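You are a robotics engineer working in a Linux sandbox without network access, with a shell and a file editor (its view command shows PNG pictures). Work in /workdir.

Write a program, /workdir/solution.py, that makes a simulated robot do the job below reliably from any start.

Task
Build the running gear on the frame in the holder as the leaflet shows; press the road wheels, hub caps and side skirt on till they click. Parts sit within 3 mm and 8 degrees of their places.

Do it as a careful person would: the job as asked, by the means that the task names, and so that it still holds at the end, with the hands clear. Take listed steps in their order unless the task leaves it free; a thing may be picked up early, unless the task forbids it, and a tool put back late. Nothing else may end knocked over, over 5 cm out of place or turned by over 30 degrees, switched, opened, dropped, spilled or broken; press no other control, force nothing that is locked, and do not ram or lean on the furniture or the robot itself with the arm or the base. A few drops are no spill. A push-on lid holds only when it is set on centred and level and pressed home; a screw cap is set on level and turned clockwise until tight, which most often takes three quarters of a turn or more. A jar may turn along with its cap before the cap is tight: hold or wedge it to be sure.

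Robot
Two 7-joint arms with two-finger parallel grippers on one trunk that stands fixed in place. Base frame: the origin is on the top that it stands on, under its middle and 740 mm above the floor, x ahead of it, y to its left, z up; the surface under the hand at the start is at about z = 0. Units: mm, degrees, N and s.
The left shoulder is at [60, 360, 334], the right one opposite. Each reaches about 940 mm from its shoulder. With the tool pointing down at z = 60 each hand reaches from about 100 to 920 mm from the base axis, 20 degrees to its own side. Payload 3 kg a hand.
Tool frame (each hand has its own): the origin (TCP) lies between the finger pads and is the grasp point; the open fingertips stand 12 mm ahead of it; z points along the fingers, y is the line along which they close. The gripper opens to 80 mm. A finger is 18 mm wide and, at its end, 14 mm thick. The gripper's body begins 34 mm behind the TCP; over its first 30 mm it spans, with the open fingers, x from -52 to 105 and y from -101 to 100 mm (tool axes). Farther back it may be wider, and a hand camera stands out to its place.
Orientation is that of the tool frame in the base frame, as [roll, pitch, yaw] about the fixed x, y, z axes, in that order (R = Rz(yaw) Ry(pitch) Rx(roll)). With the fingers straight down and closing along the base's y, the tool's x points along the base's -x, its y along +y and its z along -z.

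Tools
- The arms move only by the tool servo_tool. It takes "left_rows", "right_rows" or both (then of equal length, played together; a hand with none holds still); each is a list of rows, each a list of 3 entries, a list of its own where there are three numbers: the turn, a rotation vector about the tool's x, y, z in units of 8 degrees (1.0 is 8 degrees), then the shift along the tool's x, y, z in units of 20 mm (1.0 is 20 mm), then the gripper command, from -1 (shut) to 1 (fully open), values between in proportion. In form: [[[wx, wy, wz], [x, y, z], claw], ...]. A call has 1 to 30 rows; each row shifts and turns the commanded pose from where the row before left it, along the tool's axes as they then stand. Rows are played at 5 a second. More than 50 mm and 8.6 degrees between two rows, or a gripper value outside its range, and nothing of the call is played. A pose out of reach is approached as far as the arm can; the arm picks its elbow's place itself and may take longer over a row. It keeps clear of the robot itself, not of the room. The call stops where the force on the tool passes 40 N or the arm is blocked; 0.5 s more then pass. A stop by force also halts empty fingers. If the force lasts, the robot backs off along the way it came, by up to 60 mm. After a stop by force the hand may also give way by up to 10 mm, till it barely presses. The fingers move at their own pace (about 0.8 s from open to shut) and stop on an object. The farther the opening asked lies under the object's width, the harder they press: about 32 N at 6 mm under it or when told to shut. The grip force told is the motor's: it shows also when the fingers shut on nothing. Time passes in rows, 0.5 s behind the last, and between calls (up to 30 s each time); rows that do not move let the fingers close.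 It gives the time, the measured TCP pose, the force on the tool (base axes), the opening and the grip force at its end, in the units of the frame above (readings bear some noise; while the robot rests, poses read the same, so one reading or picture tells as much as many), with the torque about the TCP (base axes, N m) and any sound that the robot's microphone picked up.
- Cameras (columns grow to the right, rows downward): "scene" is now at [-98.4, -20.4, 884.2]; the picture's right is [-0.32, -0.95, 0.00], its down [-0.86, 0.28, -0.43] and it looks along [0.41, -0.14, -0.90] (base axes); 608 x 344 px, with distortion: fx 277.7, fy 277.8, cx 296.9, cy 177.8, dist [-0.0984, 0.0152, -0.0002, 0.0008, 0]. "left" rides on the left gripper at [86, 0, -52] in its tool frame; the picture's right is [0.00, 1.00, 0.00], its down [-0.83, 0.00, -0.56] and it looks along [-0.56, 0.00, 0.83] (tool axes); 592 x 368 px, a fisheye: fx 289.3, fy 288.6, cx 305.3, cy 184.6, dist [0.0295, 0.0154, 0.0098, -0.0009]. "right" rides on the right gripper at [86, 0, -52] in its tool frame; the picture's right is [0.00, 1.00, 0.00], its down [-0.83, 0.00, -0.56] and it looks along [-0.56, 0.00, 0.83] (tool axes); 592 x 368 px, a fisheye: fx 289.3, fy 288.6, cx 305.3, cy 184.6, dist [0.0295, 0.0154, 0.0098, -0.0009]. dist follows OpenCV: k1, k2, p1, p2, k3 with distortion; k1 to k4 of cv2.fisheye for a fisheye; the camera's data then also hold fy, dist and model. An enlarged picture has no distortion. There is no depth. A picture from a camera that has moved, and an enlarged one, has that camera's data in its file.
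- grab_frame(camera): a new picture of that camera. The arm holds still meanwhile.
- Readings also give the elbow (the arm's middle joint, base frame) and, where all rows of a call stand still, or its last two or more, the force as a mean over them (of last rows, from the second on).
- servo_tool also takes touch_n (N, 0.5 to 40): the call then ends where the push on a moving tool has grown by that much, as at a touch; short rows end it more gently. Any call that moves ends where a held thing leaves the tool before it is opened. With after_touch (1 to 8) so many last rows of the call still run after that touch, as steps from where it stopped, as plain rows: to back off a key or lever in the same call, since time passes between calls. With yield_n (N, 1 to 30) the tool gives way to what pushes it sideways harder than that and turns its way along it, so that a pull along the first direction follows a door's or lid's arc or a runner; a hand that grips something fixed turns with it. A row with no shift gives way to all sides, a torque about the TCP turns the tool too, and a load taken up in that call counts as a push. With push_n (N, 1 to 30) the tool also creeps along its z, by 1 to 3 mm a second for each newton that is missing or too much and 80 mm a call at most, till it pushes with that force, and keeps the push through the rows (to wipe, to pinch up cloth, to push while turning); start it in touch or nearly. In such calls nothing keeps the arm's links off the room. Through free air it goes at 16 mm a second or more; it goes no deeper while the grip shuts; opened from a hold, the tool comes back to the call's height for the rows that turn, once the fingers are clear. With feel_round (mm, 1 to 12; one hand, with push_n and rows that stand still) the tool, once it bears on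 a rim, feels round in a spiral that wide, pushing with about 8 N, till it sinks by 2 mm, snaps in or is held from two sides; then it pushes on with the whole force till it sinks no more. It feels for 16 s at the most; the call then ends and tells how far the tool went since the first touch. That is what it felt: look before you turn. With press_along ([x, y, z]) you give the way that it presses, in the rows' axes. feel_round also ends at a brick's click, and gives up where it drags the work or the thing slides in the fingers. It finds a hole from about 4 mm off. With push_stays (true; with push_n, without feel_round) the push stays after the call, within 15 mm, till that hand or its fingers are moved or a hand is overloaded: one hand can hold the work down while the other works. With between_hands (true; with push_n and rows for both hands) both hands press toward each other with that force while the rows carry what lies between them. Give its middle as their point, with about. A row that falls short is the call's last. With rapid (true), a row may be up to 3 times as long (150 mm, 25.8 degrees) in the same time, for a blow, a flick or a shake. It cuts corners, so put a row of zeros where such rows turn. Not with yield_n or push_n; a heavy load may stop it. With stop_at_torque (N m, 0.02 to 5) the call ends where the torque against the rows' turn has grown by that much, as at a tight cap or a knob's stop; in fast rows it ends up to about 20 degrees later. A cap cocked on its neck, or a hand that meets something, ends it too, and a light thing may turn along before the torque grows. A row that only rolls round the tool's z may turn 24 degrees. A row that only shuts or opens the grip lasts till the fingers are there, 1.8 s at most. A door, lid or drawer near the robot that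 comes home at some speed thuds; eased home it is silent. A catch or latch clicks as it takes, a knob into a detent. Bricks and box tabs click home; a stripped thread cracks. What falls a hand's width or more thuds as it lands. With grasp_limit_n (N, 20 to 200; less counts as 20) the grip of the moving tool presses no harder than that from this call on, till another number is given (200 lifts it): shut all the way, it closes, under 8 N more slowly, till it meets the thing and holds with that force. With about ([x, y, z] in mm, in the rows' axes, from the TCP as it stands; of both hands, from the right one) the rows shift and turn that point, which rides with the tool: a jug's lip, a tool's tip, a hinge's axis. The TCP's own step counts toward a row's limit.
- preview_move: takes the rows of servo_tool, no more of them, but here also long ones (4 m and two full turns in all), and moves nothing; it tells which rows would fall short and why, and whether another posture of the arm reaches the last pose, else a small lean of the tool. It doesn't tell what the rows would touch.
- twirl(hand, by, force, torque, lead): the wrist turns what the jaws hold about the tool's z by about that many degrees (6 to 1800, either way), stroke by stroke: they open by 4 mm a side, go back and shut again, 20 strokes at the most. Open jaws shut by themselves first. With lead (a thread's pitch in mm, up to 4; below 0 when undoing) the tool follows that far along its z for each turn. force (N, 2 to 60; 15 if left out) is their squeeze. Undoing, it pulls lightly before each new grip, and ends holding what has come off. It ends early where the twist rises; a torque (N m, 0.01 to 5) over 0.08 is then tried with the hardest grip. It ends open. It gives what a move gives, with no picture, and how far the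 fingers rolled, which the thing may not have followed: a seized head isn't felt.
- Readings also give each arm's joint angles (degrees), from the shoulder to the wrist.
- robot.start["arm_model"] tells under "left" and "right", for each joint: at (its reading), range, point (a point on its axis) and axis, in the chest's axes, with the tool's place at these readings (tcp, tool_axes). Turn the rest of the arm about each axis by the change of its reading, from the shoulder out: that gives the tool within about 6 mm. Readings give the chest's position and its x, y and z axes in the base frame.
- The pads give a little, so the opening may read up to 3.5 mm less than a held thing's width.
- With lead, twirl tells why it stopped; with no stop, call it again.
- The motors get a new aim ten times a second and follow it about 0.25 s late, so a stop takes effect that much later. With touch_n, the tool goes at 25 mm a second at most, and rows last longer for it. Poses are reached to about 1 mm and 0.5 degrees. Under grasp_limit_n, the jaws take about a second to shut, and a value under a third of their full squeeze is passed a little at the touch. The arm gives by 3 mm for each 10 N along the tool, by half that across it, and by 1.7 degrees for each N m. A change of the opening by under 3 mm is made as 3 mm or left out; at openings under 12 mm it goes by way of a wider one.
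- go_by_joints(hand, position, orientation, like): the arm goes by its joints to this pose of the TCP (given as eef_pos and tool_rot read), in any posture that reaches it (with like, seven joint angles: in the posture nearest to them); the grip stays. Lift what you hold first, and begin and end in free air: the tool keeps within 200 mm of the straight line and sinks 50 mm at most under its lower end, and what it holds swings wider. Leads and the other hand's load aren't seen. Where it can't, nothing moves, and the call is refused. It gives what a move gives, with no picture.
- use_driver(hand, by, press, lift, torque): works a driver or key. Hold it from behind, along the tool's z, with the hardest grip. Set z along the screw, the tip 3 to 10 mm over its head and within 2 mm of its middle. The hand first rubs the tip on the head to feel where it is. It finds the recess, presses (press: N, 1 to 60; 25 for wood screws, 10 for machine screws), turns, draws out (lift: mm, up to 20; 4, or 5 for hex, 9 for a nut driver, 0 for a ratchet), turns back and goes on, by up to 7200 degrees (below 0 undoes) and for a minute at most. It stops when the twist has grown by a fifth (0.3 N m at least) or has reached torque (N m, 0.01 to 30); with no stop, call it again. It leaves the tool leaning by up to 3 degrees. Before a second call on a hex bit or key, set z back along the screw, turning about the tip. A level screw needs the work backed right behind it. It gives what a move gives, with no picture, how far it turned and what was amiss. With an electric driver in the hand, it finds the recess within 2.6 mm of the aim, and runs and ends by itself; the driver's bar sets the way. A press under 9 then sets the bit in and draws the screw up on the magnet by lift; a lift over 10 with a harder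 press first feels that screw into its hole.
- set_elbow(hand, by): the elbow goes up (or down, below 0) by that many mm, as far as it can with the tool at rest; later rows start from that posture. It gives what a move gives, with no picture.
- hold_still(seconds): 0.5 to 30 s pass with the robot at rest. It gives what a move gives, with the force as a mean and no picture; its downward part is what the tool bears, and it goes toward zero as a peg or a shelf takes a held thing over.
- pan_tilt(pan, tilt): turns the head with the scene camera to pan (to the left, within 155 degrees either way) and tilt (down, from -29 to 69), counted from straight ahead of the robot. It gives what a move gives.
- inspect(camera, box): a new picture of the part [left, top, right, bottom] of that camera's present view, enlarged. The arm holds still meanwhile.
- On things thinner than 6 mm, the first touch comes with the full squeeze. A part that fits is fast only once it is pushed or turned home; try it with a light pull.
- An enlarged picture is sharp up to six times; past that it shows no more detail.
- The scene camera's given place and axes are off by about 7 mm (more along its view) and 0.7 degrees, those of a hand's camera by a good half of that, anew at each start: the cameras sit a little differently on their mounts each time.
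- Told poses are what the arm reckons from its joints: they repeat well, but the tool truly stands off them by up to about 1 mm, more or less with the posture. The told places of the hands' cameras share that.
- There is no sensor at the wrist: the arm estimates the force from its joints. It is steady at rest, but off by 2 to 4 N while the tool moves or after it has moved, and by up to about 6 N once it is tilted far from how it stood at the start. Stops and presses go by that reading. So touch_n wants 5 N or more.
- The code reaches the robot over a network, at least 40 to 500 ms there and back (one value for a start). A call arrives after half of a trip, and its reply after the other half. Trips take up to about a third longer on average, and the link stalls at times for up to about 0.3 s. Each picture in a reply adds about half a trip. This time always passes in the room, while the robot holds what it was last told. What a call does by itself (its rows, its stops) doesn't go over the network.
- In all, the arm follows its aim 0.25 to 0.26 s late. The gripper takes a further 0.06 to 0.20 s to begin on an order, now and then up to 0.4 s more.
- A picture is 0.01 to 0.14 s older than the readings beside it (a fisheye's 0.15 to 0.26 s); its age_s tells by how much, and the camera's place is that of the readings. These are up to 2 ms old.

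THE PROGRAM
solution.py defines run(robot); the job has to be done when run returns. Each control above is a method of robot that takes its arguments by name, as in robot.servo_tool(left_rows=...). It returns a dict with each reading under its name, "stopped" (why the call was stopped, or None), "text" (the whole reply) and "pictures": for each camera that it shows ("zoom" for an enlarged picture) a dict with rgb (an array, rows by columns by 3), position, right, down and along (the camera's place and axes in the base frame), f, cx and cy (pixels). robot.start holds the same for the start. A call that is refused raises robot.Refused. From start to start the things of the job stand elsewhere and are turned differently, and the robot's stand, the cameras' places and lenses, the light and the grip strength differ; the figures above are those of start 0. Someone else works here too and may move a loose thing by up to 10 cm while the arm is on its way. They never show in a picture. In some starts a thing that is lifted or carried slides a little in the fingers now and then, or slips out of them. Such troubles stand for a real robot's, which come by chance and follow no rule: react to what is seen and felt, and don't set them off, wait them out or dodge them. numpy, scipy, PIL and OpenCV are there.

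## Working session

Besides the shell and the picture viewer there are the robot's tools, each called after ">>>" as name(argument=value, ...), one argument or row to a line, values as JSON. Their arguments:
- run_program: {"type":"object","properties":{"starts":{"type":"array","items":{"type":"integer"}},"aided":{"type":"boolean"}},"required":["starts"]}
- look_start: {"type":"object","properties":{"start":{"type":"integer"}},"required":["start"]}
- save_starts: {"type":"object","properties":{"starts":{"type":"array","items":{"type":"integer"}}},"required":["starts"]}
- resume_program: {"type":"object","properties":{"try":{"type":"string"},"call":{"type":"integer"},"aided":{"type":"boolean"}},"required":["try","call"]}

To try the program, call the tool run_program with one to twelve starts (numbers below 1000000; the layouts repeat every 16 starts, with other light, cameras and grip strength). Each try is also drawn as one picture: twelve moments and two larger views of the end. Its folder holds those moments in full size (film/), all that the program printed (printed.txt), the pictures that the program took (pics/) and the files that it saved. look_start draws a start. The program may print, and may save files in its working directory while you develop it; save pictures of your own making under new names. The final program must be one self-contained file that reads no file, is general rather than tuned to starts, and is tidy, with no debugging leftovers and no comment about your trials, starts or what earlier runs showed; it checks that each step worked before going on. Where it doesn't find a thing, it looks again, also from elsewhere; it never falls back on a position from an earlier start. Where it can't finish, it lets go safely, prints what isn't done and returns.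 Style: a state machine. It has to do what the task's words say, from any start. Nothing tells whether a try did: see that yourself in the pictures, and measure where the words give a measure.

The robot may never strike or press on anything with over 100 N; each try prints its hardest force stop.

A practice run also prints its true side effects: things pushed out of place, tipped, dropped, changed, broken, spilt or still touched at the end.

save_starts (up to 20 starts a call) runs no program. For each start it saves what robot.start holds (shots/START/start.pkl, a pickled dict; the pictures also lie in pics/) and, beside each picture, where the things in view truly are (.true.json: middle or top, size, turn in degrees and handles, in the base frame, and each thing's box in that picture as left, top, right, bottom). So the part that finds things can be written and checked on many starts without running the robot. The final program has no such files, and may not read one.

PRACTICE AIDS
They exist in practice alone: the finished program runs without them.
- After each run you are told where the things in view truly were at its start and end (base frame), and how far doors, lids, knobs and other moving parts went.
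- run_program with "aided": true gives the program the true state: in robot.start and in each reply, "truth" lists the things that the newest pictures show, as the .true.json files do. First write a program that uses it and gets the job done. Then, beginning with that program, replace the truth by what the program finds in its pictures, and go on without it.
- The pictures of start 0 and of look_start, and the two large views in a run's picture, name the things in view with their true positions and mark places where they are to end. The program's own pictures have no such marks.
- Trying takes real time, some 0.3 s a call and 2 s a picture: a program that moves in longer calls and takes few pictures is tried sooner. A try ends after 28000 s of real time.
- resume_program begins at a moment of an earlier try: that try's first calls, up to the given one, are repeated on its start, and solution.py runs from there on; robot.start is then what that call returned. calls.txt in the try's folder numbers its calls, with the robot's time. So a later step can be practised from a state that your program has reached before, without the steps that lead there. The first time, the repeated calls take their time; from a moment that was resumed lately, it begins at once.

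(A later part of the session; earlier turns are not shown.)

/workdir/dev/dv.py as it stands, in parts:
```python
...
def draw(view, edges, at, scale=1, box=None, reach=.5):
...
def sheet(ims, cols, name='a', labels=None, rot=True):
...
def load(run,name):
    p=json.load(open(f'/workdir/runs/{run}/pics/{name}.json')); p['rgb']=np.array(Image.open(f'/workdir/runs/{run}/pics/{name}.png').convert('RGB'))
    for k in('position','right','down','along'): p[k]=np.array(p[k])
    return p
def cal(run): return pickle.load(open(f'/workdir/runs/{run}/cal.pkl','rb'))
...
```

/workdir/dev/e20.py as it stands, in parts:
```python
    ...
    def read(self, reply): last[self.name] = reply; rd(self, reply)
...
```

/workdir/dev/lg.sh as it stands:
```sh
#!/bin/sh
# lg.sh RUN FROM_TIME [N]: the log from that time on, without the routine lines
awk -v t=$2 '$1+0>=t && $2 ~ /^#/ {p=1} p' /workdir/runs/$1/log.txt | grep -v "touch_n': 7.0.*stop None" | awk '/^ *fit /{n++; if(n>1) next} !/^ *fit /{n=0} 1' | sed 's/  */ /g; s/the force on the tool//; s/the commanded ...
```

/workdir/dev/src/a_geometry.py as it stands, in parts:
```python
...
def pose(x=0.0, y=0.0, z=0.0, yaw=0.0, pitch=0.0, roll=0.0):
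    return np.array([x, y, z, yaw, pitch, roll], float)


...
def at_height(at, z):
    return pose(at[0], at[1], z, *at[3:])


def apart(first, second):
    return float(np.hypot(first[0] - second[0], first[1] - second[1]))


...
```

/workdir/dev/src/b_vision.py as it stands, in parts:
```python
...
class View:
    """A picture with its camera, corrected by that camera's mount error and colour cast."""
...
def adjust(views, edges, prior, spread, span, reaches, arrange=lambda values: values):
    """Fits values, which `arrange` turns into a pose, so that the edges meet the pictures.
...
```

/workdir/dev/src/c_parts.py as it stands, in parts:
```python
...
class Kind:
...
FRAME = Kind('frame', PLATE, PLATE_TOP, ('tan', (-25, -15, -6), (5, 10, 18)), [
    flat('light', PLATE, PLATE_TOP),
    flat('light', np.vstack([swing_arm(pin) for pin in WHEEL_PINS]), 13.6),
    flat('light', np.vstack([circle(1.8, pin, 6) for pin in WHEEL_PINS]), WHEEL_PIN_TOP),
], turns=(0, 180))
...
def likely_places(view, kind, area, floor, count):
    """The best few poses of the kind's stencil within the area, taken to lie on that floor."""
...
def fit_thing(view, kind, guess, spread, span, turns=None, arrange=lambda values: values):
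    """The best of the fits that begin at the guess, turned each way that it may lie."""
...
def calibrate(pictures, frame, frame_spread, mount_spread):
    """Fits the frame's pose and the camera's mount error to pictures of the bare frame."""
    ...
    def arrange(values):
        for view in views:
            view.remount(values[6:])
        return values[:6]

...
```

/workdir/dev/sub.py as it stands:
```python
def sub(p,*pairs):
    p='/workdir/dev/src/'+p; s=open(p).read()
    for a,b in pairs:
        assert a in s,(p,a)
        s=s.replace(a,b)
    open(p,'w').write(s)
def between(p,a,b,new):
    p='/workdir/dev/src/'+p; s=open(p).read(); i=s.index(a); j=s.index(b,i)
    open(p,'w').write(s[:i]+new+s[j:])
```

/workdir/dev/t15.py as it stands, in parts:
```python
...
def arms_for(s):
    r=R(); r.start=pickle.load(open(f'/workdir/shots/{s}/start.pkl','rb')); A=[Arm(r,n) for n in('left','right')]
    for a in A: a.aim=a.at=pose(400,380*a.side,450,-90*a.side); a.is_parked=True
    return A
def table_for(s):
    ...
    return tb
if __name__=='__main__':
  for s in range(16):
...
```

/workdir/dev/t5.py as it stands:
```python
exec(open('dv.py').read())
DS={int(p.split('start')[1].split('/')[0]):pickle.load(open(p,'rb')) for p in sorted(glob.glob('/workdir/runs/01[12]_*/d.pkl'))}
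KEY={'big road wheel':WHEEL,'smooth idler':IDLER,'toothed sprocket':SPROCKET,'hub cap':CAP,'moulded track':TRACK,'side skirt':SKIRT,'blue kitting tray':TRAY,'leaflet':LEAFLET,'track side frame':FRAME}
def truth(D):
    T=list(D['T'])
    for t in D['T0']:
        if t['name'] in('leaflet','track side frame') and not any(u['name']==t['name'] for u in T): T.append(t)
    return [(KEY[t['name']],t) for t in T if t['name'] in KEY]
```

```bash
cd /workdir/dev; python3 - <<'E'
exec(open('t15.py').read().replace("if __name__=='__main__'","if 0"))
A=arms_for(0); print(A[0].base,A[1].base)
for s in range(16):
    tb=table_for(s); A=arms_for(s)
    print(s,'frame',tb.frame[[0,1,3]].round(0),'bases',A[0].base.round(0),A[1].base.round(0),'leaf',tb.leaflet[[0,1,3]].round(0))
    print('   ',' '.join(f"{p.kind.name[:2]}({p.at[0]:.0f},{p.at[1]:.0f}|{apart(p.at,A[0].base):.0f},{apart(p.at,A[1].base):.0f})" for p in tb.loose))
E
```

```text
[ 59.8 360. ] [  59.8 -360. ]
0 frame [ 380. -110.    0.] bases [ 60. 360.] [  60. -360.] leaf [577. -86.   1.]
    id(336,248|298,668) sp(428,-461|900,382) tr(244,-63|461,349) ro(213,180|236,561) ro(293,177|296,585) ro(373,175|364,620) ro(294,-419|813,242) ro(372,-401|823,315) ro(450,-382|838,391) hu(350,-480|889,314) si(487,-78|612,512)
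1 frame [380. -10.   0.] bases [ 60. 360.] [  60. -360.] leaf [584.  11.  -1.]
    id(423,333|364,782) sp(464,-362|827,404) tr(184,42|341,421) ro(308,254|270,662) ro(388,259|343,701) ro(467,264|418,745) ro(338,-301|717,284) ro(417,-294|745,363) ro(497,-287|781,443) hu(343,328|285,744) hu(384,-369|798,324) si(501,15|560,579)
2 frame [380. -60.   0.] bases [ 60. 360.] [  60. -360.] leaf [582. -57.  -2.]
    id(398,272|349,717) sp(515,-436|917,461) tr(132,-104|469,266) ro(259,250|227,642) ro(334,221|307,642) ro(408,191|387,652) ro(391,-370|801,331) ro(471,-366|834,411) ro(551,-362|873,491) hu(323,302|269,712) hu(435,-440|883,383) si(465,-63|586,502)
3 frame [380. -10.   0.] bases [ 60. 360.] [  60. -360.] leaf [578. -18.   1.]
    id(466,369|406,834) sp(420,-396|837,362) tr(130,-7|374,360) ro(357,282|307,707) ro(436,293|382,753) ro(515,303|459,804) ro(295,-332|731,237) ro(375,-327|756,317) ro(455,-322|788,397) hu(387,359|327,790) hu(340,-401|811,283) si(284,13|413,435)
4 frame [380. -10.   0.] bases [ 60. 360.] [  60. -360.] leaf [582. -10.   0.]
    id(317,344|257,749) sp(482,-399|868,424) tr(199,-12|397,375) ro(230,235|211,619) ro(305,263|264,669) ro(380,291|327,725) ro(370,-316|744,313) ro(450,-324|787,392) ro(529,-332|836,470) hu(242,316|187,700) hu(402,-391|825,343) si(497,62|529,607)
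5 frame [380. -10.   0.] bases [ 60. 360.] [  60. -360.] leaf [578.  -5.  -1.]
    id(444,389|385,842) sp(364,-421|838,310) tr(231,-29|425,373) ro(322,321|265,730) ro(402,318|345,759) ro(482,315|424,796) ro(296,-298|699,244) ro(365,-339|763,306) ro(435,-379|829,375) hu(364,392|306,811) hu(295,-381|777,236) si(464,-3|543,539)
6 frame [380. -10.   0.] bases [ 60. 360.] [  60. -360.] leaf [582. -10.   0.]
    id(454,385|395,843) sp(371,-367|791,311) tr(202,4|383,391) ro(359,283|309,709) ro(436,305|380,764) ro(513,326|454,822) ro(253,-293|681,204) ro(333,-294|708,281) ro(413,-296|745,359) hu(377,363|317,790) si(510,-26|593,560)
7 frame [380.  40.   0.] bases [ 60. 360.] [  60. -360.] leaf [572. -16.   0.]
    id(537,396|478,894) sp(336,-332|745,277) tr(238,-9|410,393) ro(408,344|348,785) ro(487,331|428,812) ro(566,319|507,847) ro(226,-245|627,202) ro(305,-255|662,266) ro(385,-266|705,338) hu(458,409|401,866) hu(256,-321|709,200) si(484,39|532,582)
8 frame [380. -10.   0.] bases [ 60. 360.] [  60. -360.] leaf [576. -14.  -2.]
    id(340,373|280,785) sp(324,-377|783,264) tr(233,3|397,402) ro(229,287|184,669) ro(309,297|257,702) ro(388,307|332,743) ro(221,-283|663,178) ro(299,-298|700,247) ro(378,-314|745,321) hu(260,364|200,751) hu(246,-361|745,186) si(478,73|507,602)
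9 frame [380. -10.   0.] bases [ 60. 360.] [  60. -360.] leaf [584. -41.   0.]
    id(357,362|297,781) sp(408,-406|841,351) tr(230,-55|448,349) ro(271,251|238,647) ro(346,280|297,701) ro(420,309|364,760) ro(291,-330|728,233) ro(371,-333|760,312) ro(451,-335|797,392) hu(282,332|224,727) si(495,37|542,589)
10 frame [330. -10.   0.] bases [ 60. 360.] [  60. -360.] leaf [531. -28.  -2.]
    id(437,356|377,809) sp(315,-369|772,255) tr(120,72|294,436) ro(306,307|252,711) ro(385,292|332,729) ro(463,277|411,754) ro(199,-290|665,156) ro(279,-295|691,228) ro(359,-300|725,305) hu(359,370|299,789) si(427,-96|585,452)
11 frame [380. -10.   0.] bases [ 60. 360.] [  60. -360.] leaf [573.   9.  -2.]
    id(395,376|335,809) sp(443,-406|856,386) tr(191,50|336,430) ro(281,294|231,690) ro(361,301|307,726) ro(441,307|385,768) ro(340,-311|727,284) ro(418,-327|775,359) ro(497,-343|828,437) hu(315,369|255,772) hu(365,-390|810,306) si(488,-75|610,514)
12 frame [380.  90.   0.] bases [ 60. 360.] [  60. -360.] leaf [583.  82.   1.]
    id(400,451|352,879) sp(395,-309|748,339) tr(266,112|322,515) ro(276,388|218,779) ro(356,382|297,799) ro(435,377|375,827) ro(297,-209|616,281) ro(375,-229|668,341) ro(452,-249|724,407) hu(321,457|278,858) hu(318,-288|697,268) si(502,18|559,582)
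13 frame [380.  40.   0.] bases [ 60. 360.] [  60. -360.] leaf [582.  40.   0.]
    id(538,411|481,907) sp(335,-321|735,278) tr(202,-10|396,378) ro(411,353|351,795) ro(490,344|430,825) ro(570,335|511,862) ro(216,-247|627,193) ro(296,-248|652,261) ro(376,-249|686,335) hu(459,420|403,876) hu(255,-319|707,199) si(487,88|506,619)
14 frame [380. -10.   0.] bases [ 60. 360.] [  60. -360.] leaf [581.  54.  -1.]
    id(372,355|312,780) sp(325,-342|750,266) tr(202,44|346,428) ro(245,298|195,684) ro(324,288|274,700) ro(404,279|353,726) ro(198,-285|659,157) ro(277,-275|671,233) ro(356,-266|692,311) hu(293,365|233,762) hu(246,-352|736,186) si(481,11|547,561)
15 frame [380.  40.   0.] bases [ 60. 360.] [  60. -360.] leaf [579.  37.  -1.]
    id(388,439|337,864) sp(313,-337|742,254) tr(211,15|377,404) ro(271,362|211,752) ro(351,365|291,781) ro(431,369|371,818) ro(195,-261|636,167) ro(275,-264|660,236) ro(355,-266|692,310) hu(308,435|259,833) hu(233,-334|715,175) si(503,11|564,578)
```

```bash
cd /workdir; dev/lg.sh 019_start34 149 70; tail -12 runs/019_start34/calls.txt | cut -c1-250
```

```text
 149.1 #97-100 release -> CHECK at [369.4 38.5 84.5 106.1 -0.2 -0.1] gap 40.2 tw 0
 fit road wheel guess [367.9 39.3 15. 0. 0. 0. ] -> [368.61, 38.23, 16.35, 0.01, 0.0, 0.0] sup 1.00 inview 1.00
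 149.1 #100-101 check -> CHOOSE at [369.4 38.5 84.5 106.1 -0.2 -0.1] gap 40.2 tw 0
 149.1 #101-102 choose -> APPROACH road wheel 4 SEAT right part [ 469.2 -367.6 6.2 0. ] start [ 469.2 -367.6 20.7 90. 0. 0. ] open 48 room 16.0 goal [368.8 -80.3 15. 0. ]
 153.0 #102-104 approach -> CHOOSE road[ 470. -367.5 6.3] road[ 549.3 -363.4 6.2] spro[ 513.3 -436.9 6.1] hub [ 433.6 -440.8 5.9]
 153.0 #104-105 choose -> GRASP road wheel 4 SEAT right part [ 470. -367.5 6.3 0. ] start [ 470. -367.5 20.8 90. 0. 0. ] open 48 room 13.4 goal [368.8 -80.3 15. 0. ]
 160.3 #105-110 grasp -> CARRY at [ 470.1 -368.1 20.9 90.2 -0.3 0.1] gap 31.1 tw 0 part-seat [ 102.1 -287.3 -8.7]
 163.3 #110-111 carry -> ALIGN at [367.6 -80.1 49.7 90.2 -0.3 0.1] gap 31.1 tw 0 part-seat [-0.4 0.7 20.1]
 fit road wheel guess [ 0. 0. -14.6 -90. 0. 0. ] -> [1.4, 1.19, -15.58, -90.0, 0.4, 0.0] sup 1.00 inview 1.00
 169.7 #111-118 align -> INSERT at [369.4 -81.8 43.2 90.2 -0.3 0.1] gap 31.1 tw 0 part-seat [ 0.2 0.4 12.6]
 #119 {'touch_n': 9} pos [369.5 -82. 31.6] F [ 1. -2.3 5.3] gap 31.1 heard None stop None
 171.6 #118-119 insert -> PRESS at [369.5 -82. 31.6 90.2 -0.3 -0. ] gap 31.1 tw 0 part-seat [0.3 0.2 1. ]
 #120 {'push_n': 25} pos [369.5 -81.7 30.5] F [-4.7 -7.4 26.8] gap 31.1 heard snap stop None
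 175.0 #119-121 press -> RELEASE at [369.5 -81.7 30.5 90.2 -0.4 -0. ] gap 31.1 tw 0 part-seat [ 0.3 0.5 -0.1]
 178.8 #121-124 release -> CHECK at [368.9 -81.5 84.9 90.2 -0.4 -0. ] gap 40.0 tw 0
 fit road wheel guess [368. -80.7 15. 0. 0. 0. ] -> [368.36, -81.75, 16.83, 0.01, 0.0, 0.0] sup 1.00 inview 1.00
 178.8 #124-125 check -> CHOOSE at [368.9 -81.5 84.9 90.2 -0.4 -0. ] gap 40.0 tw 0
 178.8 #125-126 choose -> APPROACH road wheel 5 SEAT right part [ 549.3 -363.4 6.2 0. ] start [ 549.3 -363.4 20.7 90. 0. 0. ] open 48 room 14.7 goal [ 368.8 -120.3 15. 0. ]
 185.8 #126-128 approach -> CHOOSE road[ 549.4 -364.1 6.2] spro[ 513.5 -437.1 6.1] hub [ 433.4 -441.1 5.8]
 185.8 #128-129 choose -> GRASP road wheel 5 SEAT right part [ 549.4 -364.1 6.2 0. ] start [ 549.4 -364.1 20.7 90. 0. 0. ] open 48 room 14.7 goal [ 368.8 -120.3 15. 0. ]
 193.8 #129-134 grasp -> CARRY at [ 549.4 -364.5 21.1 89.9 -0.2 -0.1] gap 31.1 tw 1 part-seat [ 181.5 -243.7 -8.8]
 196.2 #135-135 recover -> SET_DOWN 
 #139 {'touch_n': 6} pos [ 323. -338.5 167.6] F [ 0.1 -0.4 0.7] gap 31.1 heard None stop None
 #140 {'touch_n': 6} pos [ 323. -338.5 167.6] F [ 0.2 -0.3 0.5] gap 31.1 heard None stop None
 208.2 #135-140 set_down -> SET_DOWN at [ 323. -338.5 167.6 90. -0.1 0.1] gap 31.1 tw 1 part-seat [ -45. -217.8 137.7]
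 #144 {'touch_n': 6} pos [ 323.2 -338.2 167.7] F [2. 0.1 0. ] gap 31.1 heard None stop None
 #145 {'touch_n': 6} pos [ 323.2 -338.2 167.7] F [2. 0.2 0.1] gap 31.1 heard None stop None
 219.4 #140-145 set_down -> SET_DOWN at [ 323.2 -338.2 167.7 89.9 0. 0.1] gap 31.1 tw 1 part-seat [ -44.8 -217.5 137.8]
 #149 {'touch_n': 6} pos [ 322.8 -338.7 167.4] F [ 1.3 0.1 -0.7] gap 30.8 heard None stop None
 #150 {'touch_n': 6} pos [ 322.7 -338.7 167.4] F [ 1.4 0.1 -0.6] gap 30.8 heard None stop None
 230.6 #145-150 set_down -> SET_DOWN at [ 322.7 -338.7 167.4 90. 0.2 0.1] gap 30.8 tw 1 part-seat [ -45.3 -218. 137.5]
 #154 {'touch_n': 6} pos [ 323. -338.8 167.6] F [-0.2 0.4 0.4] gap 30.8 heard None stop None
 #155 {'touch_n': 6} pos [ 322.9 -338.8 167.6] F [-0.3 0.3 0.4] gap 30.8 heard None stop None
 241.9 #150-155 set_down -> SET_DOWN at [ 322.9 -338.8 167.6 90. 0.1 0.1] gap 30.8 tw 1 part-seat [ -45.1 -218.1 137.7]
 #159 {'touch_n': 6} pos [ 323. -338.1 167.5] F [ 1.2 -2.1 1.3] gap 30.8 heard None stop None
 #160 {'touch_n': 6} pos [ 323. -338.1 167.5] F [ 1.2 -2.1 1.1] gap 30.8 heard None stop None
 263.1 #155-160 set_down -> SET_DOWN at [ 323. -338.1 167.5 89.8 0.1 -0.1] gap 30.8 tw 1 part-seat [ -44.9 -217.4 137.6]
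 #164 {'touch_n': 6} pos [ 323.4 -338.5 167.6] F [ 0.7 -1.2 1.4] gap 30.8 heard None stop None
 #165 {'touch_n': 6} pos [ 323.3 -338.4 167.6] F [ 0.6 -1.2 1.3] gap 30.8 heard None stop None
 274.4 #160-165 set_down -> SET_DOWN at [ 323.3 -338.4 167.6 89.8 -0.1 -0.1] gap 30.8 tw 1 part-seat [ -44.6 -217.7 137.7]
 #169 {'touch_n': 6} pos [ 323.3 -338.6 167.5] F [ 0.2 0. -0.8] gap 30.8 heard None stop None
 #170 {'touch_n': 6} pos [ 323.2 -338.6 167.5] F [ 0.2 -0.2 -0.8] gap 30.8 heard None stop None
 285.9 #165-170 set_down -> SET_DOWN at [ 323.2 -338.6 167.5 89.9 0. -0.1] gap 30.8 tw 1 part-seat [ -44.7 -217.9 137.6]
 #174 {'touch_n': 6} pos [ 323.5 -338. 167.5] F [ 0. -0.5 0.4] gap 30.9 heard None stop None
 #175 {'touch_n': 6} pos [ 323.4 -337.9 167.5] F [ 0. -0.4 0.5] gap 30.9 heard None stop None
 297.1 #170-175 set_down -> SET_DOWN at [ 323.4 -337.9 167.5 89.9 0.1 0. ] gap 30.9 tw 1 part-seat [ -44.6 -217.2 137.6]
 #179 {'touch_n': 6} pos [ 323.3 -338.6 167.5] F [ 0.6 -0.8 0.2] gap 30.9 heard None stop None
 #180 {'touch_n': 6} pos [ 323.3 -338.6 167.5] F [ 0.7 -1. 0.2] gap 30.9 heard None stop None
 308.4 #175-180 set_down -> SET_DOWN at [ 323.3 -338.6 167.5 89.9 0.1 -0. ] gap 30.9 tw 1 part-seat [ -44.7 -217.9 137.6]
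 #184 {'touch_n': 6} pos [ 323.1 -338.4 167.5] F [-0.7 -0.4 1.7] gap 30.8 heard None stop None
 #185 {'touch_n': 6} pos [ 323.2 -338.4 167.5] F [-0.8 -0.3 1.9] gap 30.8 heard None stop None
 319.6 #180-185 set_down -> SET_DOWN at [ 323.2 -338.4 167.5 89.9 -0.1 -0.1] gap 30.8 tw 1 part-seat [ -44.7 -217.7 137.6]
 325.3 #180-187 withdraw -> END at [ 400.2 -380. 450.2 90. 0.2 0.1] gap 30.8 tw 0 part-seat [ 32.2 -259.3 420.3]
176 299.6 s servo_tool
177 302.8 s go_by_joints
178 306.6 s servo_tool
179 307.6 s servo_tool
180 308.4 s servo_tool
181 310.8 s servo_tool
182 314.1 s go_by_joints
183 317.9 s servo_tool
184 318.9 s servo_tool
185 319.6 s servo_tool
186 322.0 s servo_tool
187 325.3 s go_by_joints
```

```bash
cd /workdir; cat dev/e20.py | head -60; cat runs/020_start34/printed.txt | cut -c1-220 | head -60
```

```text
def run(robot):
    np.set_printoptions(suppress=True, precision=0, linewidth=200)
    L, R = Arm(robot, 'left'), Arm(robot, 'right')
    last = {}
    rd = Arm.read
    def read(self, reply): last[self.name] = reply; rd(self, reply)
    Arm.read = read
    def show(tag, a):
        r = last[a.name]; print(f"{r['time']:.1f} {tag} {a.at[:4]} q {np.array(r[a.name + '_joint angles'])} elbow {np.array(r[a.name + '_elbow'])} {str(r['stopped'])[:60] if r['stopped'] else ''}")
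    def sw(tag, a, g):
        try: a.swing_to(g); show(tag, a)
        except robot.Refused as e: print(tag, 'refused', e)
    sw('park', L, pose(400, 380, 450, -90)); sw('park', R, pose(400, -380, 450, 90))
    sw('hub', R, pose(360, -60, 170, 90)); print(last['right']['text'][-400:])
    seat = pose(369, -80, 75, 90)
    for x, y in ((549, -364), (450, -330), (380, -330), (320, -350), (290, -260), (230, -170)):
        sw('seat', R, seat)
        R.go(pose(x, y, 75, 90)); show(' to', R)
        r = robot.set_elbow(hand='right', by=100); R.read(r); show(' elbow', R)
        sw(' inplace', R, pose(x, y, 75, 90))
        R.go(seat); show(' back', R)
    sw('seat', R, seat)
    sw('leaflet', R, pose(600, -60, 120, 90))
    sw('seat', R, seat)
    sw('table', R, pose(300, -100, 5, 90))
    sw('seat', R, seat)
3.0 park [400. 380. 450. -90.] q [ -2. -40.  -1. 138.  -0.  82. -93.] elbow [-80. 355. 629.] 
6.7 park [ 400. -380.  450.   90.] q [ -3. -40.  -0. 138.  -0.  82. -93.] elbow [ -79. -354.  629.] 
8.8 hub [360. -60. 170.  90.] q [ 43.  -4.   2. 151.   0.  33. -45.] elbow [ 101. -318.  655.] 
60.0, -60.0, 170.3]
right_tool_rot: [180.0, -0.2, -89.9]
right_force: [2.6, -1.6, -0.3]
right_moment: [0.3, 0.28, -0.01]
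right_finger_gap: 79.9
right_grasp_force: 0.0
right_joint angles: [43.1, -4.2, 1.9, 151.3, 0.1, 33.0, -45.1]
right_elbow: [101.2, -318.0, 655.1]
chest position: [-0.1, -0.1, 334.0]
chest axes: [[1.0, 0.0001, 0.0], [-0.0001, 1.0, 0.0], [0.0, 0.0, 1.0]]
head pan, tilt: [3.3, 65.8]
10.2 seat [369. -80.  75.  90.] q [ 68.  12. -22. 152.  16.  17. -60.] elbow [ 143. -239.  626.] 
12.6  to [ 549. -364.   75.   90.] q [  29.   22.  -26.  138.   23.   24. -107.] elbow [ 239. -302.  601.] 
14.0  elbow [ 549. -364.   75.   90.] q [  9.  19.  -9. 139.   7.  22. -95.] elbow [ 240. -343.  606.] 
15.6  inplace [ 549. -364.   75.   90.] q [-22.  20.  19. 138. -17.  23. -78.] elbow [ 239. -404.  604.] 
18.0  back [369. -80.  75.  90.] q [ 10.  13.  28. 152. -20.  18. -33.] elbow [ 194. -297.  625.] 
20.4 seat [369. -80.  75.  90.] q [ 68.  12. -22. 152.  16.  17. -60.] elbow [ 143. -240.  626.] 
22.4  to [ 450. -331.   76.   90.] q [  40.   10.  -31.  156.   20.   16. -100.] elbow [ 185. -312.  632.] 
23.2  elbow [ 450. -330.   75.   90.] q [  40.   10.  -31.  156.   20.   16. -100.] elbow [ 185. -311.  632.] 
25.8  inplace [ 450. -330.   76.   90.] q [-24.  10.  24. 157. -15.  15. -75.] elbow [ 190. -380.  633.] 
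27.8  back [369. -80.  75.  90.] q [  8.  14.  30. 152. -22.  18. -32.] elbow [ 196. -300.  625.] 
30.3 seat [369. -80.  75.  90.] q [ 68.  12. -22. 152.  16.  17. -59.] elbow [ 143. -240.  626.] 
32.4  to [ 380. -330.   75.   90.] q [ 44.   2. -37. 169.   6.   9. -88.] elbow [ 149. -343.  648.] 
33.3  elbow [ 380. -330.   75.   90.] q [ 44.   2. -37. 169.   6.   9. -88.] elbow [ 149. -343.  648.] 
35.2  inplace [ 380. -330.   75.   90.] q [ 22.   2. -16. 169.   1.   9. -85.] elbow [ 150. -348.  648.] 
37.2  back [369. -80.  75.  90.] q [ 42.  11.  -0. 152.  -0.  16. -47.] elbow [ 166. -264.  628.] 
38.7 seat [369. -80.  75.  90.] q [ 66.  12. -21. 152.  15.  17. -58.] elbow [ 144. -241.  626.] 
42.5  to [ 319. -350.   74.   90.] q [ 115.   36.  -86.  172.   83.   36. -141.] elbow [  53. -153.  587.] 
43.8  elbow [ 320. -350.   75.   90.] q [ 116.   18.  -92.  174.   69.   19. -134.] elbow [  93. -240.  636.] 
 inplace refused it found no way there; nothing moved
46.0  back [369. -80.  75.  90.] q [118.  35. -66. 147.  64.  35. -92.] elbow [  27. -142.  575.] 
48.5 seat [369. -80.  75.  90.] q [ 68.  12. -22. 152.  16.  17. -60.] elbow [ 143. -240.  626.] 
51.9  to [ 290. -260.   75.   90.] q [ 139.   35.  -87.  173.   84.   36. -119.] elbow [ -27. -176.  589.] 
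52.9  elbow [ 290. -260.   75.   90.] q [ 139.   29.  -89.  174.   80.   30. -118.] elbow [  -4. -196.  609.] 
 inplace refused it found no way there; nothing moved
54.8  back [369. -80.  75.  90.] q [122.  40. -69. 146.  69.  40. -95.] elbow [   5. -127.  556.] 
57.1 seat [369. -81.  75.  90.] q [ 68.  12. -22. 152.  16.  17. -59.] elbow [ 143. -240.  626.] 
61.2  to [ 230. -170.   75.   90.] q [-17. -22.  90. 174.  74.  23. -91.] elbow [ -28. -247.  628.] 
62.1  elbow [ 230. -170.   75.   90.] q [-17. -22.  90. 174.  74.  23. -90.] elbow [ -27. -247.  628.] 
62.9  inplace [ 230. -170.   75.   90.] q [-17. -22.  90. 174.  74.  23. -90.] elbow [ -27. -247.  628.] 
64.4  back [369. -80.  75.  90.] q [-62. -34. 115. 147.  64.  35. -92.] elbow [  30. -143.  576.] 
69.1 seat [369. -80.  75.  90.] q [ 68.  12. -22. 152.  16.  17. -59.] elbow [ 143. -240.  626.] 
70.9 leaflet [535. -47. 103.  91.] q [ 39.  24.  -6. 123.   4.  34. -60.] elbow [ 224. -236.  588.] stopped (right hand): the force on the tool passed its limit
72.5 seat [368. -80.  75.  90.] q [ 68.  12. -23. 152.  16.  17. -59.] elbow [ 142. -240.  626.] 
74.3 table [ 342. -101.   24.   90.] q [ 49.  19.  -8. 155. -23.   7. -26.] elbow [ 187. -232.  606.] stopped (right hand): the force on the tool passed its limit
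76.0 seat [369. -80.  75.  90.] q [ 68.  12. -23. 152.  16.  17. -59.] elbow [ 143. -240.  626.] 
```

```bash
cd /workdir; head -3 runs/019_start40/log.txt | cut -c1-600; ls runs/019_start40/pics | head -24 | tr '\n' ' '; for r in runs/01[2-9]_*; do grep -h "calibrate ->" $r/log.txt | sed 's/array//g; s/  */ /g' | cut -c1-260 | sed "s/^/$(basename $r) /"; done
```

```text
   9.7 #0-7 survey -> CALIBRATE 
  45.7 #7-25 calibrate -> SEARCH [(array([377.2,  -7.5,  -0. ,   4. ,   0. ,   0. ]), array([-3.6, -0.6, -8.6,  3.2, -2.3, -0.1])), (array([380.8, -10.3,  -0. ,  -0. ,   0. ,   0. ]), array([ 3.4,  2.3,  0.5, -0. , -0.2,  0.2]))] leaflet [573.5  -7.9   0.   -0.3   0.    0. ]
  50.2 #25-30 search -> CHOOSE road[297.1 295.3   6. ] road[ 307.7 -300.4    6. ] road[ 387.  -313.7    6. ] road[ 228.4 -286.9    6. ] road[376. 307.   6.] road[218.5 283.5   6. ] spro[ 335.7 -378.7    6. ] idle[325.5 371.4   6. ] hub [246.9 359.9   6. ] hub [ 256.4 -365.6    6. ] trac[232.2  -1.1   2.   -0.1] side[474.   76.6   2.   -1.7]
000_left.json 000_left.png 000_right.json 000_right.png 000_scene.json 000_scene.png 007_scene.json 007_scene.png 008_zoom.json 008_zoom.png 011_left.json 011_left.png 016_left.json 016_left.png 018_left.json 018_left.png 024_right.json 024_right.png 029_right.json 029_right.png 031_right.json 031_right.png 035_zoom.json 035_zoom.png 013_start36  37.2 #7-20 calibrate -> SEARCH [(([380.3, -10.1, 0. , 0.1, 0. , 0. ]), ([ 1.1, 1.6, 8. , -0. , -0.4, 0. ])), (([378.9, -10.2, 0. , -0. , 0. , 0. ]), ([ 4.3, -2.8, -2.1, 0.5, 0.2, -0.5]))] leaflet [581.2 -12.2 0. -0. 0. 0. ]
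016_start36  46.4 #7-25 calibrate -> SEARCH [(([380.1, -10.1, 0. , -0.1, 0. , 0. ]), ([ 1.4, 1.6, 7.8, -0.2, -0.2, -0. ])), (([378.8, -10.1, 0. , -0.1, 0. , 0. ]), ([ 4.4, -2.7, -1.9, 0.4, 0.2, -0.5]))] leaflet [581.2 -12.1 0. -0.1 0. 0. ]
017_start35  49.4 #7-25 calibrate -> SEARCH [(([380.2, -10. , -0. , 0.1, 0. , 0. ]), ([-3.8, 1.6, -3.2, 0.5, 0.1, -0.5])), (([378.7, -9.8, -0. , -0. , 0. , 0. ]), ([-0.8, -0.7, -7.2, -0.3, -0.1, -0.1]))] leaflet [576.5 -17.9 0. 0.5 0. 0. ]
017_start36  46.8 #7-25 calibrate -> SEARCH [(([380.3, -10. , 0. , 0. , 0. , 0. ]), ([ 1.3, 1.7, 7.9, -0.1, -0.3, -0. ])), (([379. , -10.1, 0. , -0.1, 0. , 0. ]), ([ 4.4, -2.7, -1.9, 0.5, 0.2, -0.4]))] leaflet [581.2 -12. 0. -0.1 0. 0. ]
017_start38  50.4 #7-25 calibrate -> SEARCH [(([379.9, -10.5, 0. , 0. , 0. , 0. ]), ([ 0.6, -2.6, 3.1, 0.3, 0.1, 0.3])), (([379.7, -9.3, 0. , 0.1, 0. , 0. ]), ([-1.5, -0.8, 0.5, 0.3, 0.1, 0.1]))] leaflet [581.6 -11.9 0. 0. 0. 0. ]
017_start39  49.5 #7-25 calibrate -> SEARCH [(([379.6, 39.3, 0. , -0.1, 0. , 0. ]), ([ 1.3, 1.9, 9.1, -0. , -0.2, -0.6])), (([381. , 40.7, 0. , 0. , 0. , 0. ]), ([ 1.5, -2.8, -0.4, 0. , -0. , 0.2]))] leaflet [572.3 -19. 0. 0.1 0. 0. ]
019_start33  48.1 #7-25 calibrate -> SEARCH [(([379.9, -9.9, -0. , -0.1, 0. , 0. ]), ([-1.9, 0.9, -2.6, 0.3, -0. , 0. ])), (([380.9, -8.9, 0. , -0. , 0. , 0. ]), ([ 1. , -4. , 0. , 0.3, -0.1, -0. ]))] leaflet [583.2 9.7 0. -0.7 0. 0. ]
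019_start34  43.2 #7-25 calibrate -> SEARCH [(([380.5, -59.8, -0. , 0. , 0. , 0. ]), ([ 3.1, 2.1, 1.7, 0.2, 0. , -0.2])), (([379. , -60.7, -0. , 0. , 0. , 0. ]), ([-3.1, 1. , 0.1, -0.2, 0. , -0.3]))] leaflet [581.1 -62.3 0. -1.6 0. 0. ]
019_start35  49.2 #7-25 calibrate -> SEARCH [(([380.3, -9.8, -0. , 0.1, 0. , 0. ]), ([-3.7, 1.5, -3.3, 0.5, 0.1, -0.5])), (([378.9, -9.8, -0. , -0. , 0. , 0. ]), ([-1.1, -0.6, -7.1, -0.3, -0.1, -0.1]))] leaflet [576.7 -17.9 0. 0.5 0. 0. ]
019_start36  46.6 #7-25 calibrate -> SEARCH [(([380.1, -10. , 0. , -0.1, 0. , 0. ]), ([ 1.6, 1.5, 7.9, -0.2, -0.3, 0. ])), (([379. , -10. , 0. , 0.1, 0. , 0. ]), ([ 4. , -2.7, -1.9, 0.5, 0.1, -0.5]))] leaflet [581.3 -12. 0. 0. 0. 0. ]
019_start38  50.3 #7-25 calibrate -> SEARCH [(([379.9, -10.3, 0. , 0.1, 0. , 0. ]), ([ 0.7, -2.7, 3.1, 0.3, 0.1, 0.3])), (([379.9, -9.3, 0. , 0.1, 0. , 0. ]), ([-1.6, -0.6, 0.5, 0.4, 0.1, 0.1]))] leaflet [582. -11.8 0. 0.1 0. 0. ]
019_start39  49.5 #7-25 calibrate -> SEARCH [(([379.5, 39.2, 0. , -0. , 0. , 0. ]), ([ 1.2, 1.8, 9. , 0. , -0.2, -0.6])), (([381. , 40.7, 0. , -0.1, 0. , 0. ]), ([ 1.4, -3. , -0.4, -0. , -0. , 0.3]))] leaflet [572.3 -19.1 0. 0. 0. 0. ]
019_start40  45.7 #7-25 calibrate -> SEARCH [(([377.2, -7.5, -0. , 4. , 0. , 0. ]), ([-3.6, -0.6, -8.6, 3.2, -2.3, -0.1])), (([380.8, -10.3, -0. , -0. , 0. , 0. ]), ([ 3.4, 2.3, 0.5, -0. , -0.2, 0.2]))] leaflet [573.5 -7.9 0. -0.3 0. 0. ]
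019_start42  48.1 #7-25 calibrate -> SEARCH [(([330.1, -9.9, 0. , 0. , 0. , 0. ]), ([ 0.9, -1.4, -0.7, 0.3, -0.2, -0. ])), (([330.7, -10.7, 0. , -0. , 0. , 0. ]), ([ 1.3, -0.6, 8.3, 0.4, -0.4, -0.1]))] leaflet [531.4 -33.2 0. -1.9 0. 0. ]grep: runs/012_start34/log.txt: No such file or directory
grep: runs/012_start35/log.txt: No such file or directory
grep: runs/012_start36/log.txt: No such file or directory
grep: runs/012_start38/log.txt: No such file or directory
grep: runs/012_start39/log.txt: No such file or directory
grep: runs/012_start40/log.txt: No such file or directory
grep: runs/012_start42/log.txt: No such file or directory
grep: runs/012_start45/log.txt: No such file or directory
grep: runs/012_start46/log.txt: No such file or directory
grep: runs/014_start36/log.txt: No such file or directory
grep: runs/015_start44/log.txt: No such file or directory
grep: runs/018_start38/log.txt: No such file or directory
```

```bash
cd /workdir/dev; cat > t20.py <<'E'
exec(open('dv.py').read())
run='019_start40'
pics=[load(run,n) for n in('011_left','016_left','018_left')]
z=load(run,'008_zoom'); w=load(run,'007_scene')
place=likely_places(View(w), FRAME, (150, 700, -500, 500), 0, 3)[0]
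fr,sup,_=fit_thing(View(z),FRAME,place,(30,30,15,5,0,0),12); print(place,fr,sup)
ims=[]
for guess in (at_height(fr,0),pose(380,-10)):
    f,m,c,s=calibrate(pics,guess,(30,30,.5,3,0,0),(5,5,8,.5,.5,.5)); print(f,m,s)
    ims+=[draw(View(p,m),FRAME.edges,f) for p in pics]
sheet(ims,3)
E
python3 t20.py
```

```text
[375.  -8.   0.   0.   0.   0.] [380.83  -8.19 -10.22  -0.02   0.     0.  ] 0.9631593
[377.2   -7.5   -0.02   4.01   0.     0.  ] [-3.57 -0.64 -8.6   3.24 -2.3  -0.09] 0.714103
[378.84  -9.77  -0.03   0.04   0.     0.  ] [-0.66  0.88 -7.76 -0.03 -0.13 -0.08] 0.93272346
```

View /workdir/pics/a.png

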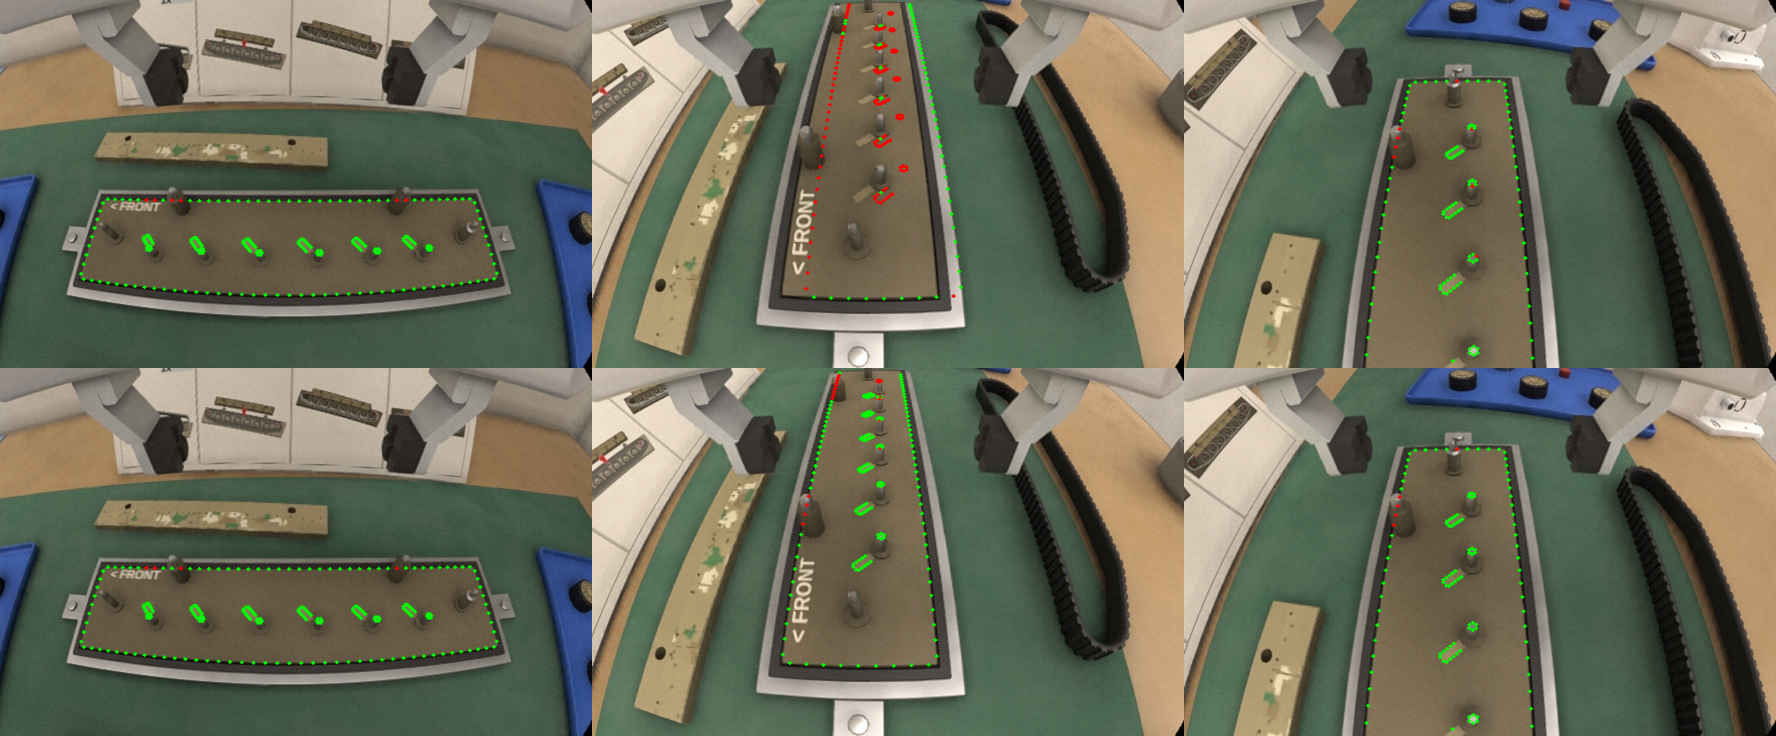

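```bash
cd /workdir/dev; python3 - <<'E'
exec(open('sub.py').read())
between('c_parts.py','    values, support, _ = adjust(views, FRAME.edges, np.r_[frame',"    cast = np.mean",'''    prior, spread = np.r_[frame, np.zeros(6)], np.r_[frame_spread, mount_spread]
    fits = [adjust(views, FRAME.edges, prior, spread, span, (5, 4, 3, 2, 1, 0.5, 0.5), arrange)
            for span in (0, 6, 10, 15, 25)]
    values, support, _ = max(fits, key=lambda fit: fit[1])
    arrange(values)
''')
E
cat > t20.py <<'E'
exec(open('dv.py').read())
rng=np.random.default_rng(0)
for run in sorted(glob.glob('/workdir/runs/019_*')):
    run=os.path.basename(run); c=cal(run)
    for side in('left','right'):
        names=sorted(os.path.basename(f)[:-5] for f in glob.glob(f'/workdir/runs/{run}/pics/*_{side}.json'))[1:4]
        pics=[load(run,n) for n in names]; out=[]; t0=time.time()
        for k in range(5):
            g=np.round(c['right'][0],-1)+pose(*rng.normal(0,5,2),0,rng.normal(0,.5))
            f,m,_,s=calibrate(pics,g,(30,30,.5,3,0,0),(5,5,8,.5,.5,.5)); out.append(f"{f[0]:.1f},{f[1]:.1f},{f[3]:.1f}|{s:.2f}")
        print(run[-2:],side[0],' '.join(out),round((time.time()-t0)/5,1))
E
python3 t20.py
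```

```text
33 l 379.9,-9.9,-0.0|0.93 379.9,-9.9,-0.0|0.93 379.9,-9.9,-0.1|0.93 379.9,-9.9,-0.1|0.93 379.9,-9.9,-0.0|0.93 1.2
33 r 380.9,-8.9,-0.0|0.94 380.9,-8.9,-0.0|0.94 380.9,-8.9,-0.0|0.94 380.9,-8.9,-0.0|0.94 380.9,-8.9,-0.0|0.94 1.2
34 l 380.5,-59.8,0.0|0.95 380.5,-59.8,0.0|0.95 380.5,-59.8,0.0|0.95 380.5,-59.8,0.0|0.95 380.5,-59.8,0.0|0.95 1.2
34 r 379.0,-60.7,0.0|0.92 379.0,-60.7,0.0|0.92 379.0,-60.7,0.0|0.92 379.0,-60.7,0.0|0.92 379.0,-60.7,0.0|0.92 1.2
35 l 380.3,-9.8,0.1|0.93 380.3,-9.8,0.1|0.93 380.3,-9.8,0.1|0.93 380.3,-9.8,0.1|0.93 380.3,-9.8,0.1|0.93 0.7
35 r 378.9,-9.8,-0.0|0.94 378.9,-9.8,-0.0|0.94 378.9,-9.8,-0.0|0.94 378.9,-9.8,-0.0|0.94 378.9,-9.8,-0.0|0.94 0.6
36 l 380.1,-10.0,-0.1|0.94 380.1,-10.0,-0.1|0.94 380.1,-10.0,-0.1|0.94 380.1,-10.0,-0.1|0.94 380.1,-10.0,-0.1|0.94 0.7
36 r 379.0,-10.0,0.1|0.94 379.0,-10.0,0.1|0.94 379.0,-10.0,0.1|0.94 379.0,-10.0,0.1|0.94 379.0,-10.0,0.1|0.94 0.7
38 l 379.9,-10.3,0.1|0.93 379.9,-10.3,0.1|0.93 379.9,-10.3,0.1|0.93 379.9,-10.3,0.1|0.93 379.9,-10.3,0.1|0.93 0.8
38 r 379.9,-9.3,0.1|0.93 379.9,-9.3,0.1|0.93 379.9,-9.3,0.1|0.93 379.9,-9.3,0.1|0.93 379.9,-9.3,0.1|0.93 1.1
39 l 379.5,39.2,-0.0|0.94 379.5,39.2,-0.0|0.94 379.5,39.2,-0.0|0.94 379.5,39.2,-0.0|0.94 379.5,39.2,-0.0|0.94 1.0
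39 r 381.0,40.7,-0.1|0.93 381.0,40.7,-0.1|0.93 381.0,40.7,-0.1|0.93 381.0,40.7,-0.1|0.93 381.0,40.7,-0.1|0.93 1.1
40 l 378.8,-9.8,0.0|0.93 378.8,-9.8,0.0|0.93 378.8,-9.8,0.0|0.93 378.8,-9.8,0.0|0.93 378.8,-9.8,0.0|0.93 1.1
40 r 380.8,-10.3,-0.0|0.93 380.8,-10.3,-0.0|0.93 380.8,-10.3,-0.0|0.93 380.8,-10.3,-0.0|0.93 380.8,-10.3,0.0|0.93 1.1
42 l 330.1,-9.9,0.0|0.94 330.1,-9.9,0.0|0.94 330.0,-9.9,0.0|0.94 330.1,-9.9,0.0|0.94 330.0,-9.9,0.0|0.94 1.0
42 r 330.7,-10.7,-0.0|0.94 330.7,-10.7,-0.0|0.94 330.7,-10.7,-0.0|0.94 330.7,-10.7,-0.0|0.94 330.7,-10.7,-0.0|0.94 0.7
```

```bash
cd /workdir; grep -n -B4 -A3 "carry -> RECOVER" runs/017_start35/log.txt | cut -c1-250; grep -n -B3 -A6 "carry -> RECOVER" runs/019_start36/log.txt | cut -c1-250 | head -40; ls runs/019_start36; cat runs/019_start36/*.txt | grep -i "slip\|left the" | head -5 | cut -c1-300
```

```text
197-      #279 {'touch_n': 7.0} pos [137.4 -64.6  36.5] F [-0.7  0.6 -0.1] gap 68.9 heard None stop None
198-      #280 {'touch_n': 7.0} pos [137.5 -64.9  16.5] F [0.1 1.3 0.5] gap 68.9 heard None stop None
199- 439.1 #277-281 grasp -> CARRY at [137.6 -64.9  16.7  98.8   0.1  -0. ] gap 52.7 tw 0 part-seat [-244.     2.1  -12.1]
200-      #282 {} pos [138.3 -65.7  84.5] F [ 1.4  0.2 -0.1] gap 7.1 heard None stop stopped in row 2 (right hand): the held thing left the tool; the commanded pose is now the measured one
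201: 440.6 #281-282 carry -> RECOVER at [138.3 -65.7  84.5  98.8   0.2  -0.1] gap 7.1 tw 0 part-seat [-243.2    1.3   55.6]
202- 443.7 #282-285 recover -> CHOOSE trac[127.   -7.7   2.   10.6]
203- 443.7 #285-286 choose -> GRASP track SEAT right part [127.   -7.7   2.   10.6] start [137.6 -64.7  16.5 100.6   0.    0. ] open 69 room 8.0 goal [373.4  -9.9  14.    0. ]
204-      #288 {'touch_n': 7.0} pos [137.7 -64.6  37.1] F [0.2 1.  0.1] gap 69.4 heard None stop None
7-      #36 {'touch_n': 7.0} pos [304.6 263.7  38.7] F [-0.2 -2.6  1.2] gap 48.0 heard None stop None
8-      #38 {'touch_n': 7.0} pos [305.4 263.5  20.8] F [-0.5 -0.7  1.8] gap 48.0 heard None stop None
9-  75.4 #34-39 grasp -> CARRY at [305.3 263.6  20.6 -90.2   0.1   0. ] gap 30.6 tw 1 part-seat [-63.9 253.6  -9. ]
10:  83.9 #39-42 carry -> RECOVER at [368.4  10.4  50.3 -89.9  -0.1  -0.1] gap 0.0 tw 0 part-seat [-0.8  0.3 20.7]
11-  86.8 #42-45 recover -> CHOOSE road[358.1  -9.6  13.2]
12-  86.8 #45-46 choose -> APPROACH road wheel 3 SEAT left part [379.8 291.2   6.    0. ] start [379.8 291.2  20.5 -90.    0.    0. ] open 48 room 13.8 goal [ 368.6   10.    15.  -360. ]
13-  91.0 #46-48 approach -> CHOOSE road[380.3 291.1   6. ] idle[318.1 344.3   5.8]
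14-  91.0 #48-49 choose -> GRASP road wheel 3 SEAT left part [380.3 291.1   6.    0. ] start [380.3 291.1  20.5 -90.    0.    0. ] open 48 room 13.3 goal [ 368.6   10.    15.  -360. ]
15-      #51 {'touch_n': 7.0} pos [379.8 291.3  39. ] F [-1.   0.2 -0.3] gap 48.0 heard None stop None
16-      #54 {'touch_n': 7.0} pos [380.3 291.4  21.1] F [ 0.6 -2.   0.1] gap 48.0 heard None stop None
cal.pkl
calls.txt
film
film.png
log.txt
pics
printed.txt
solution.py
```

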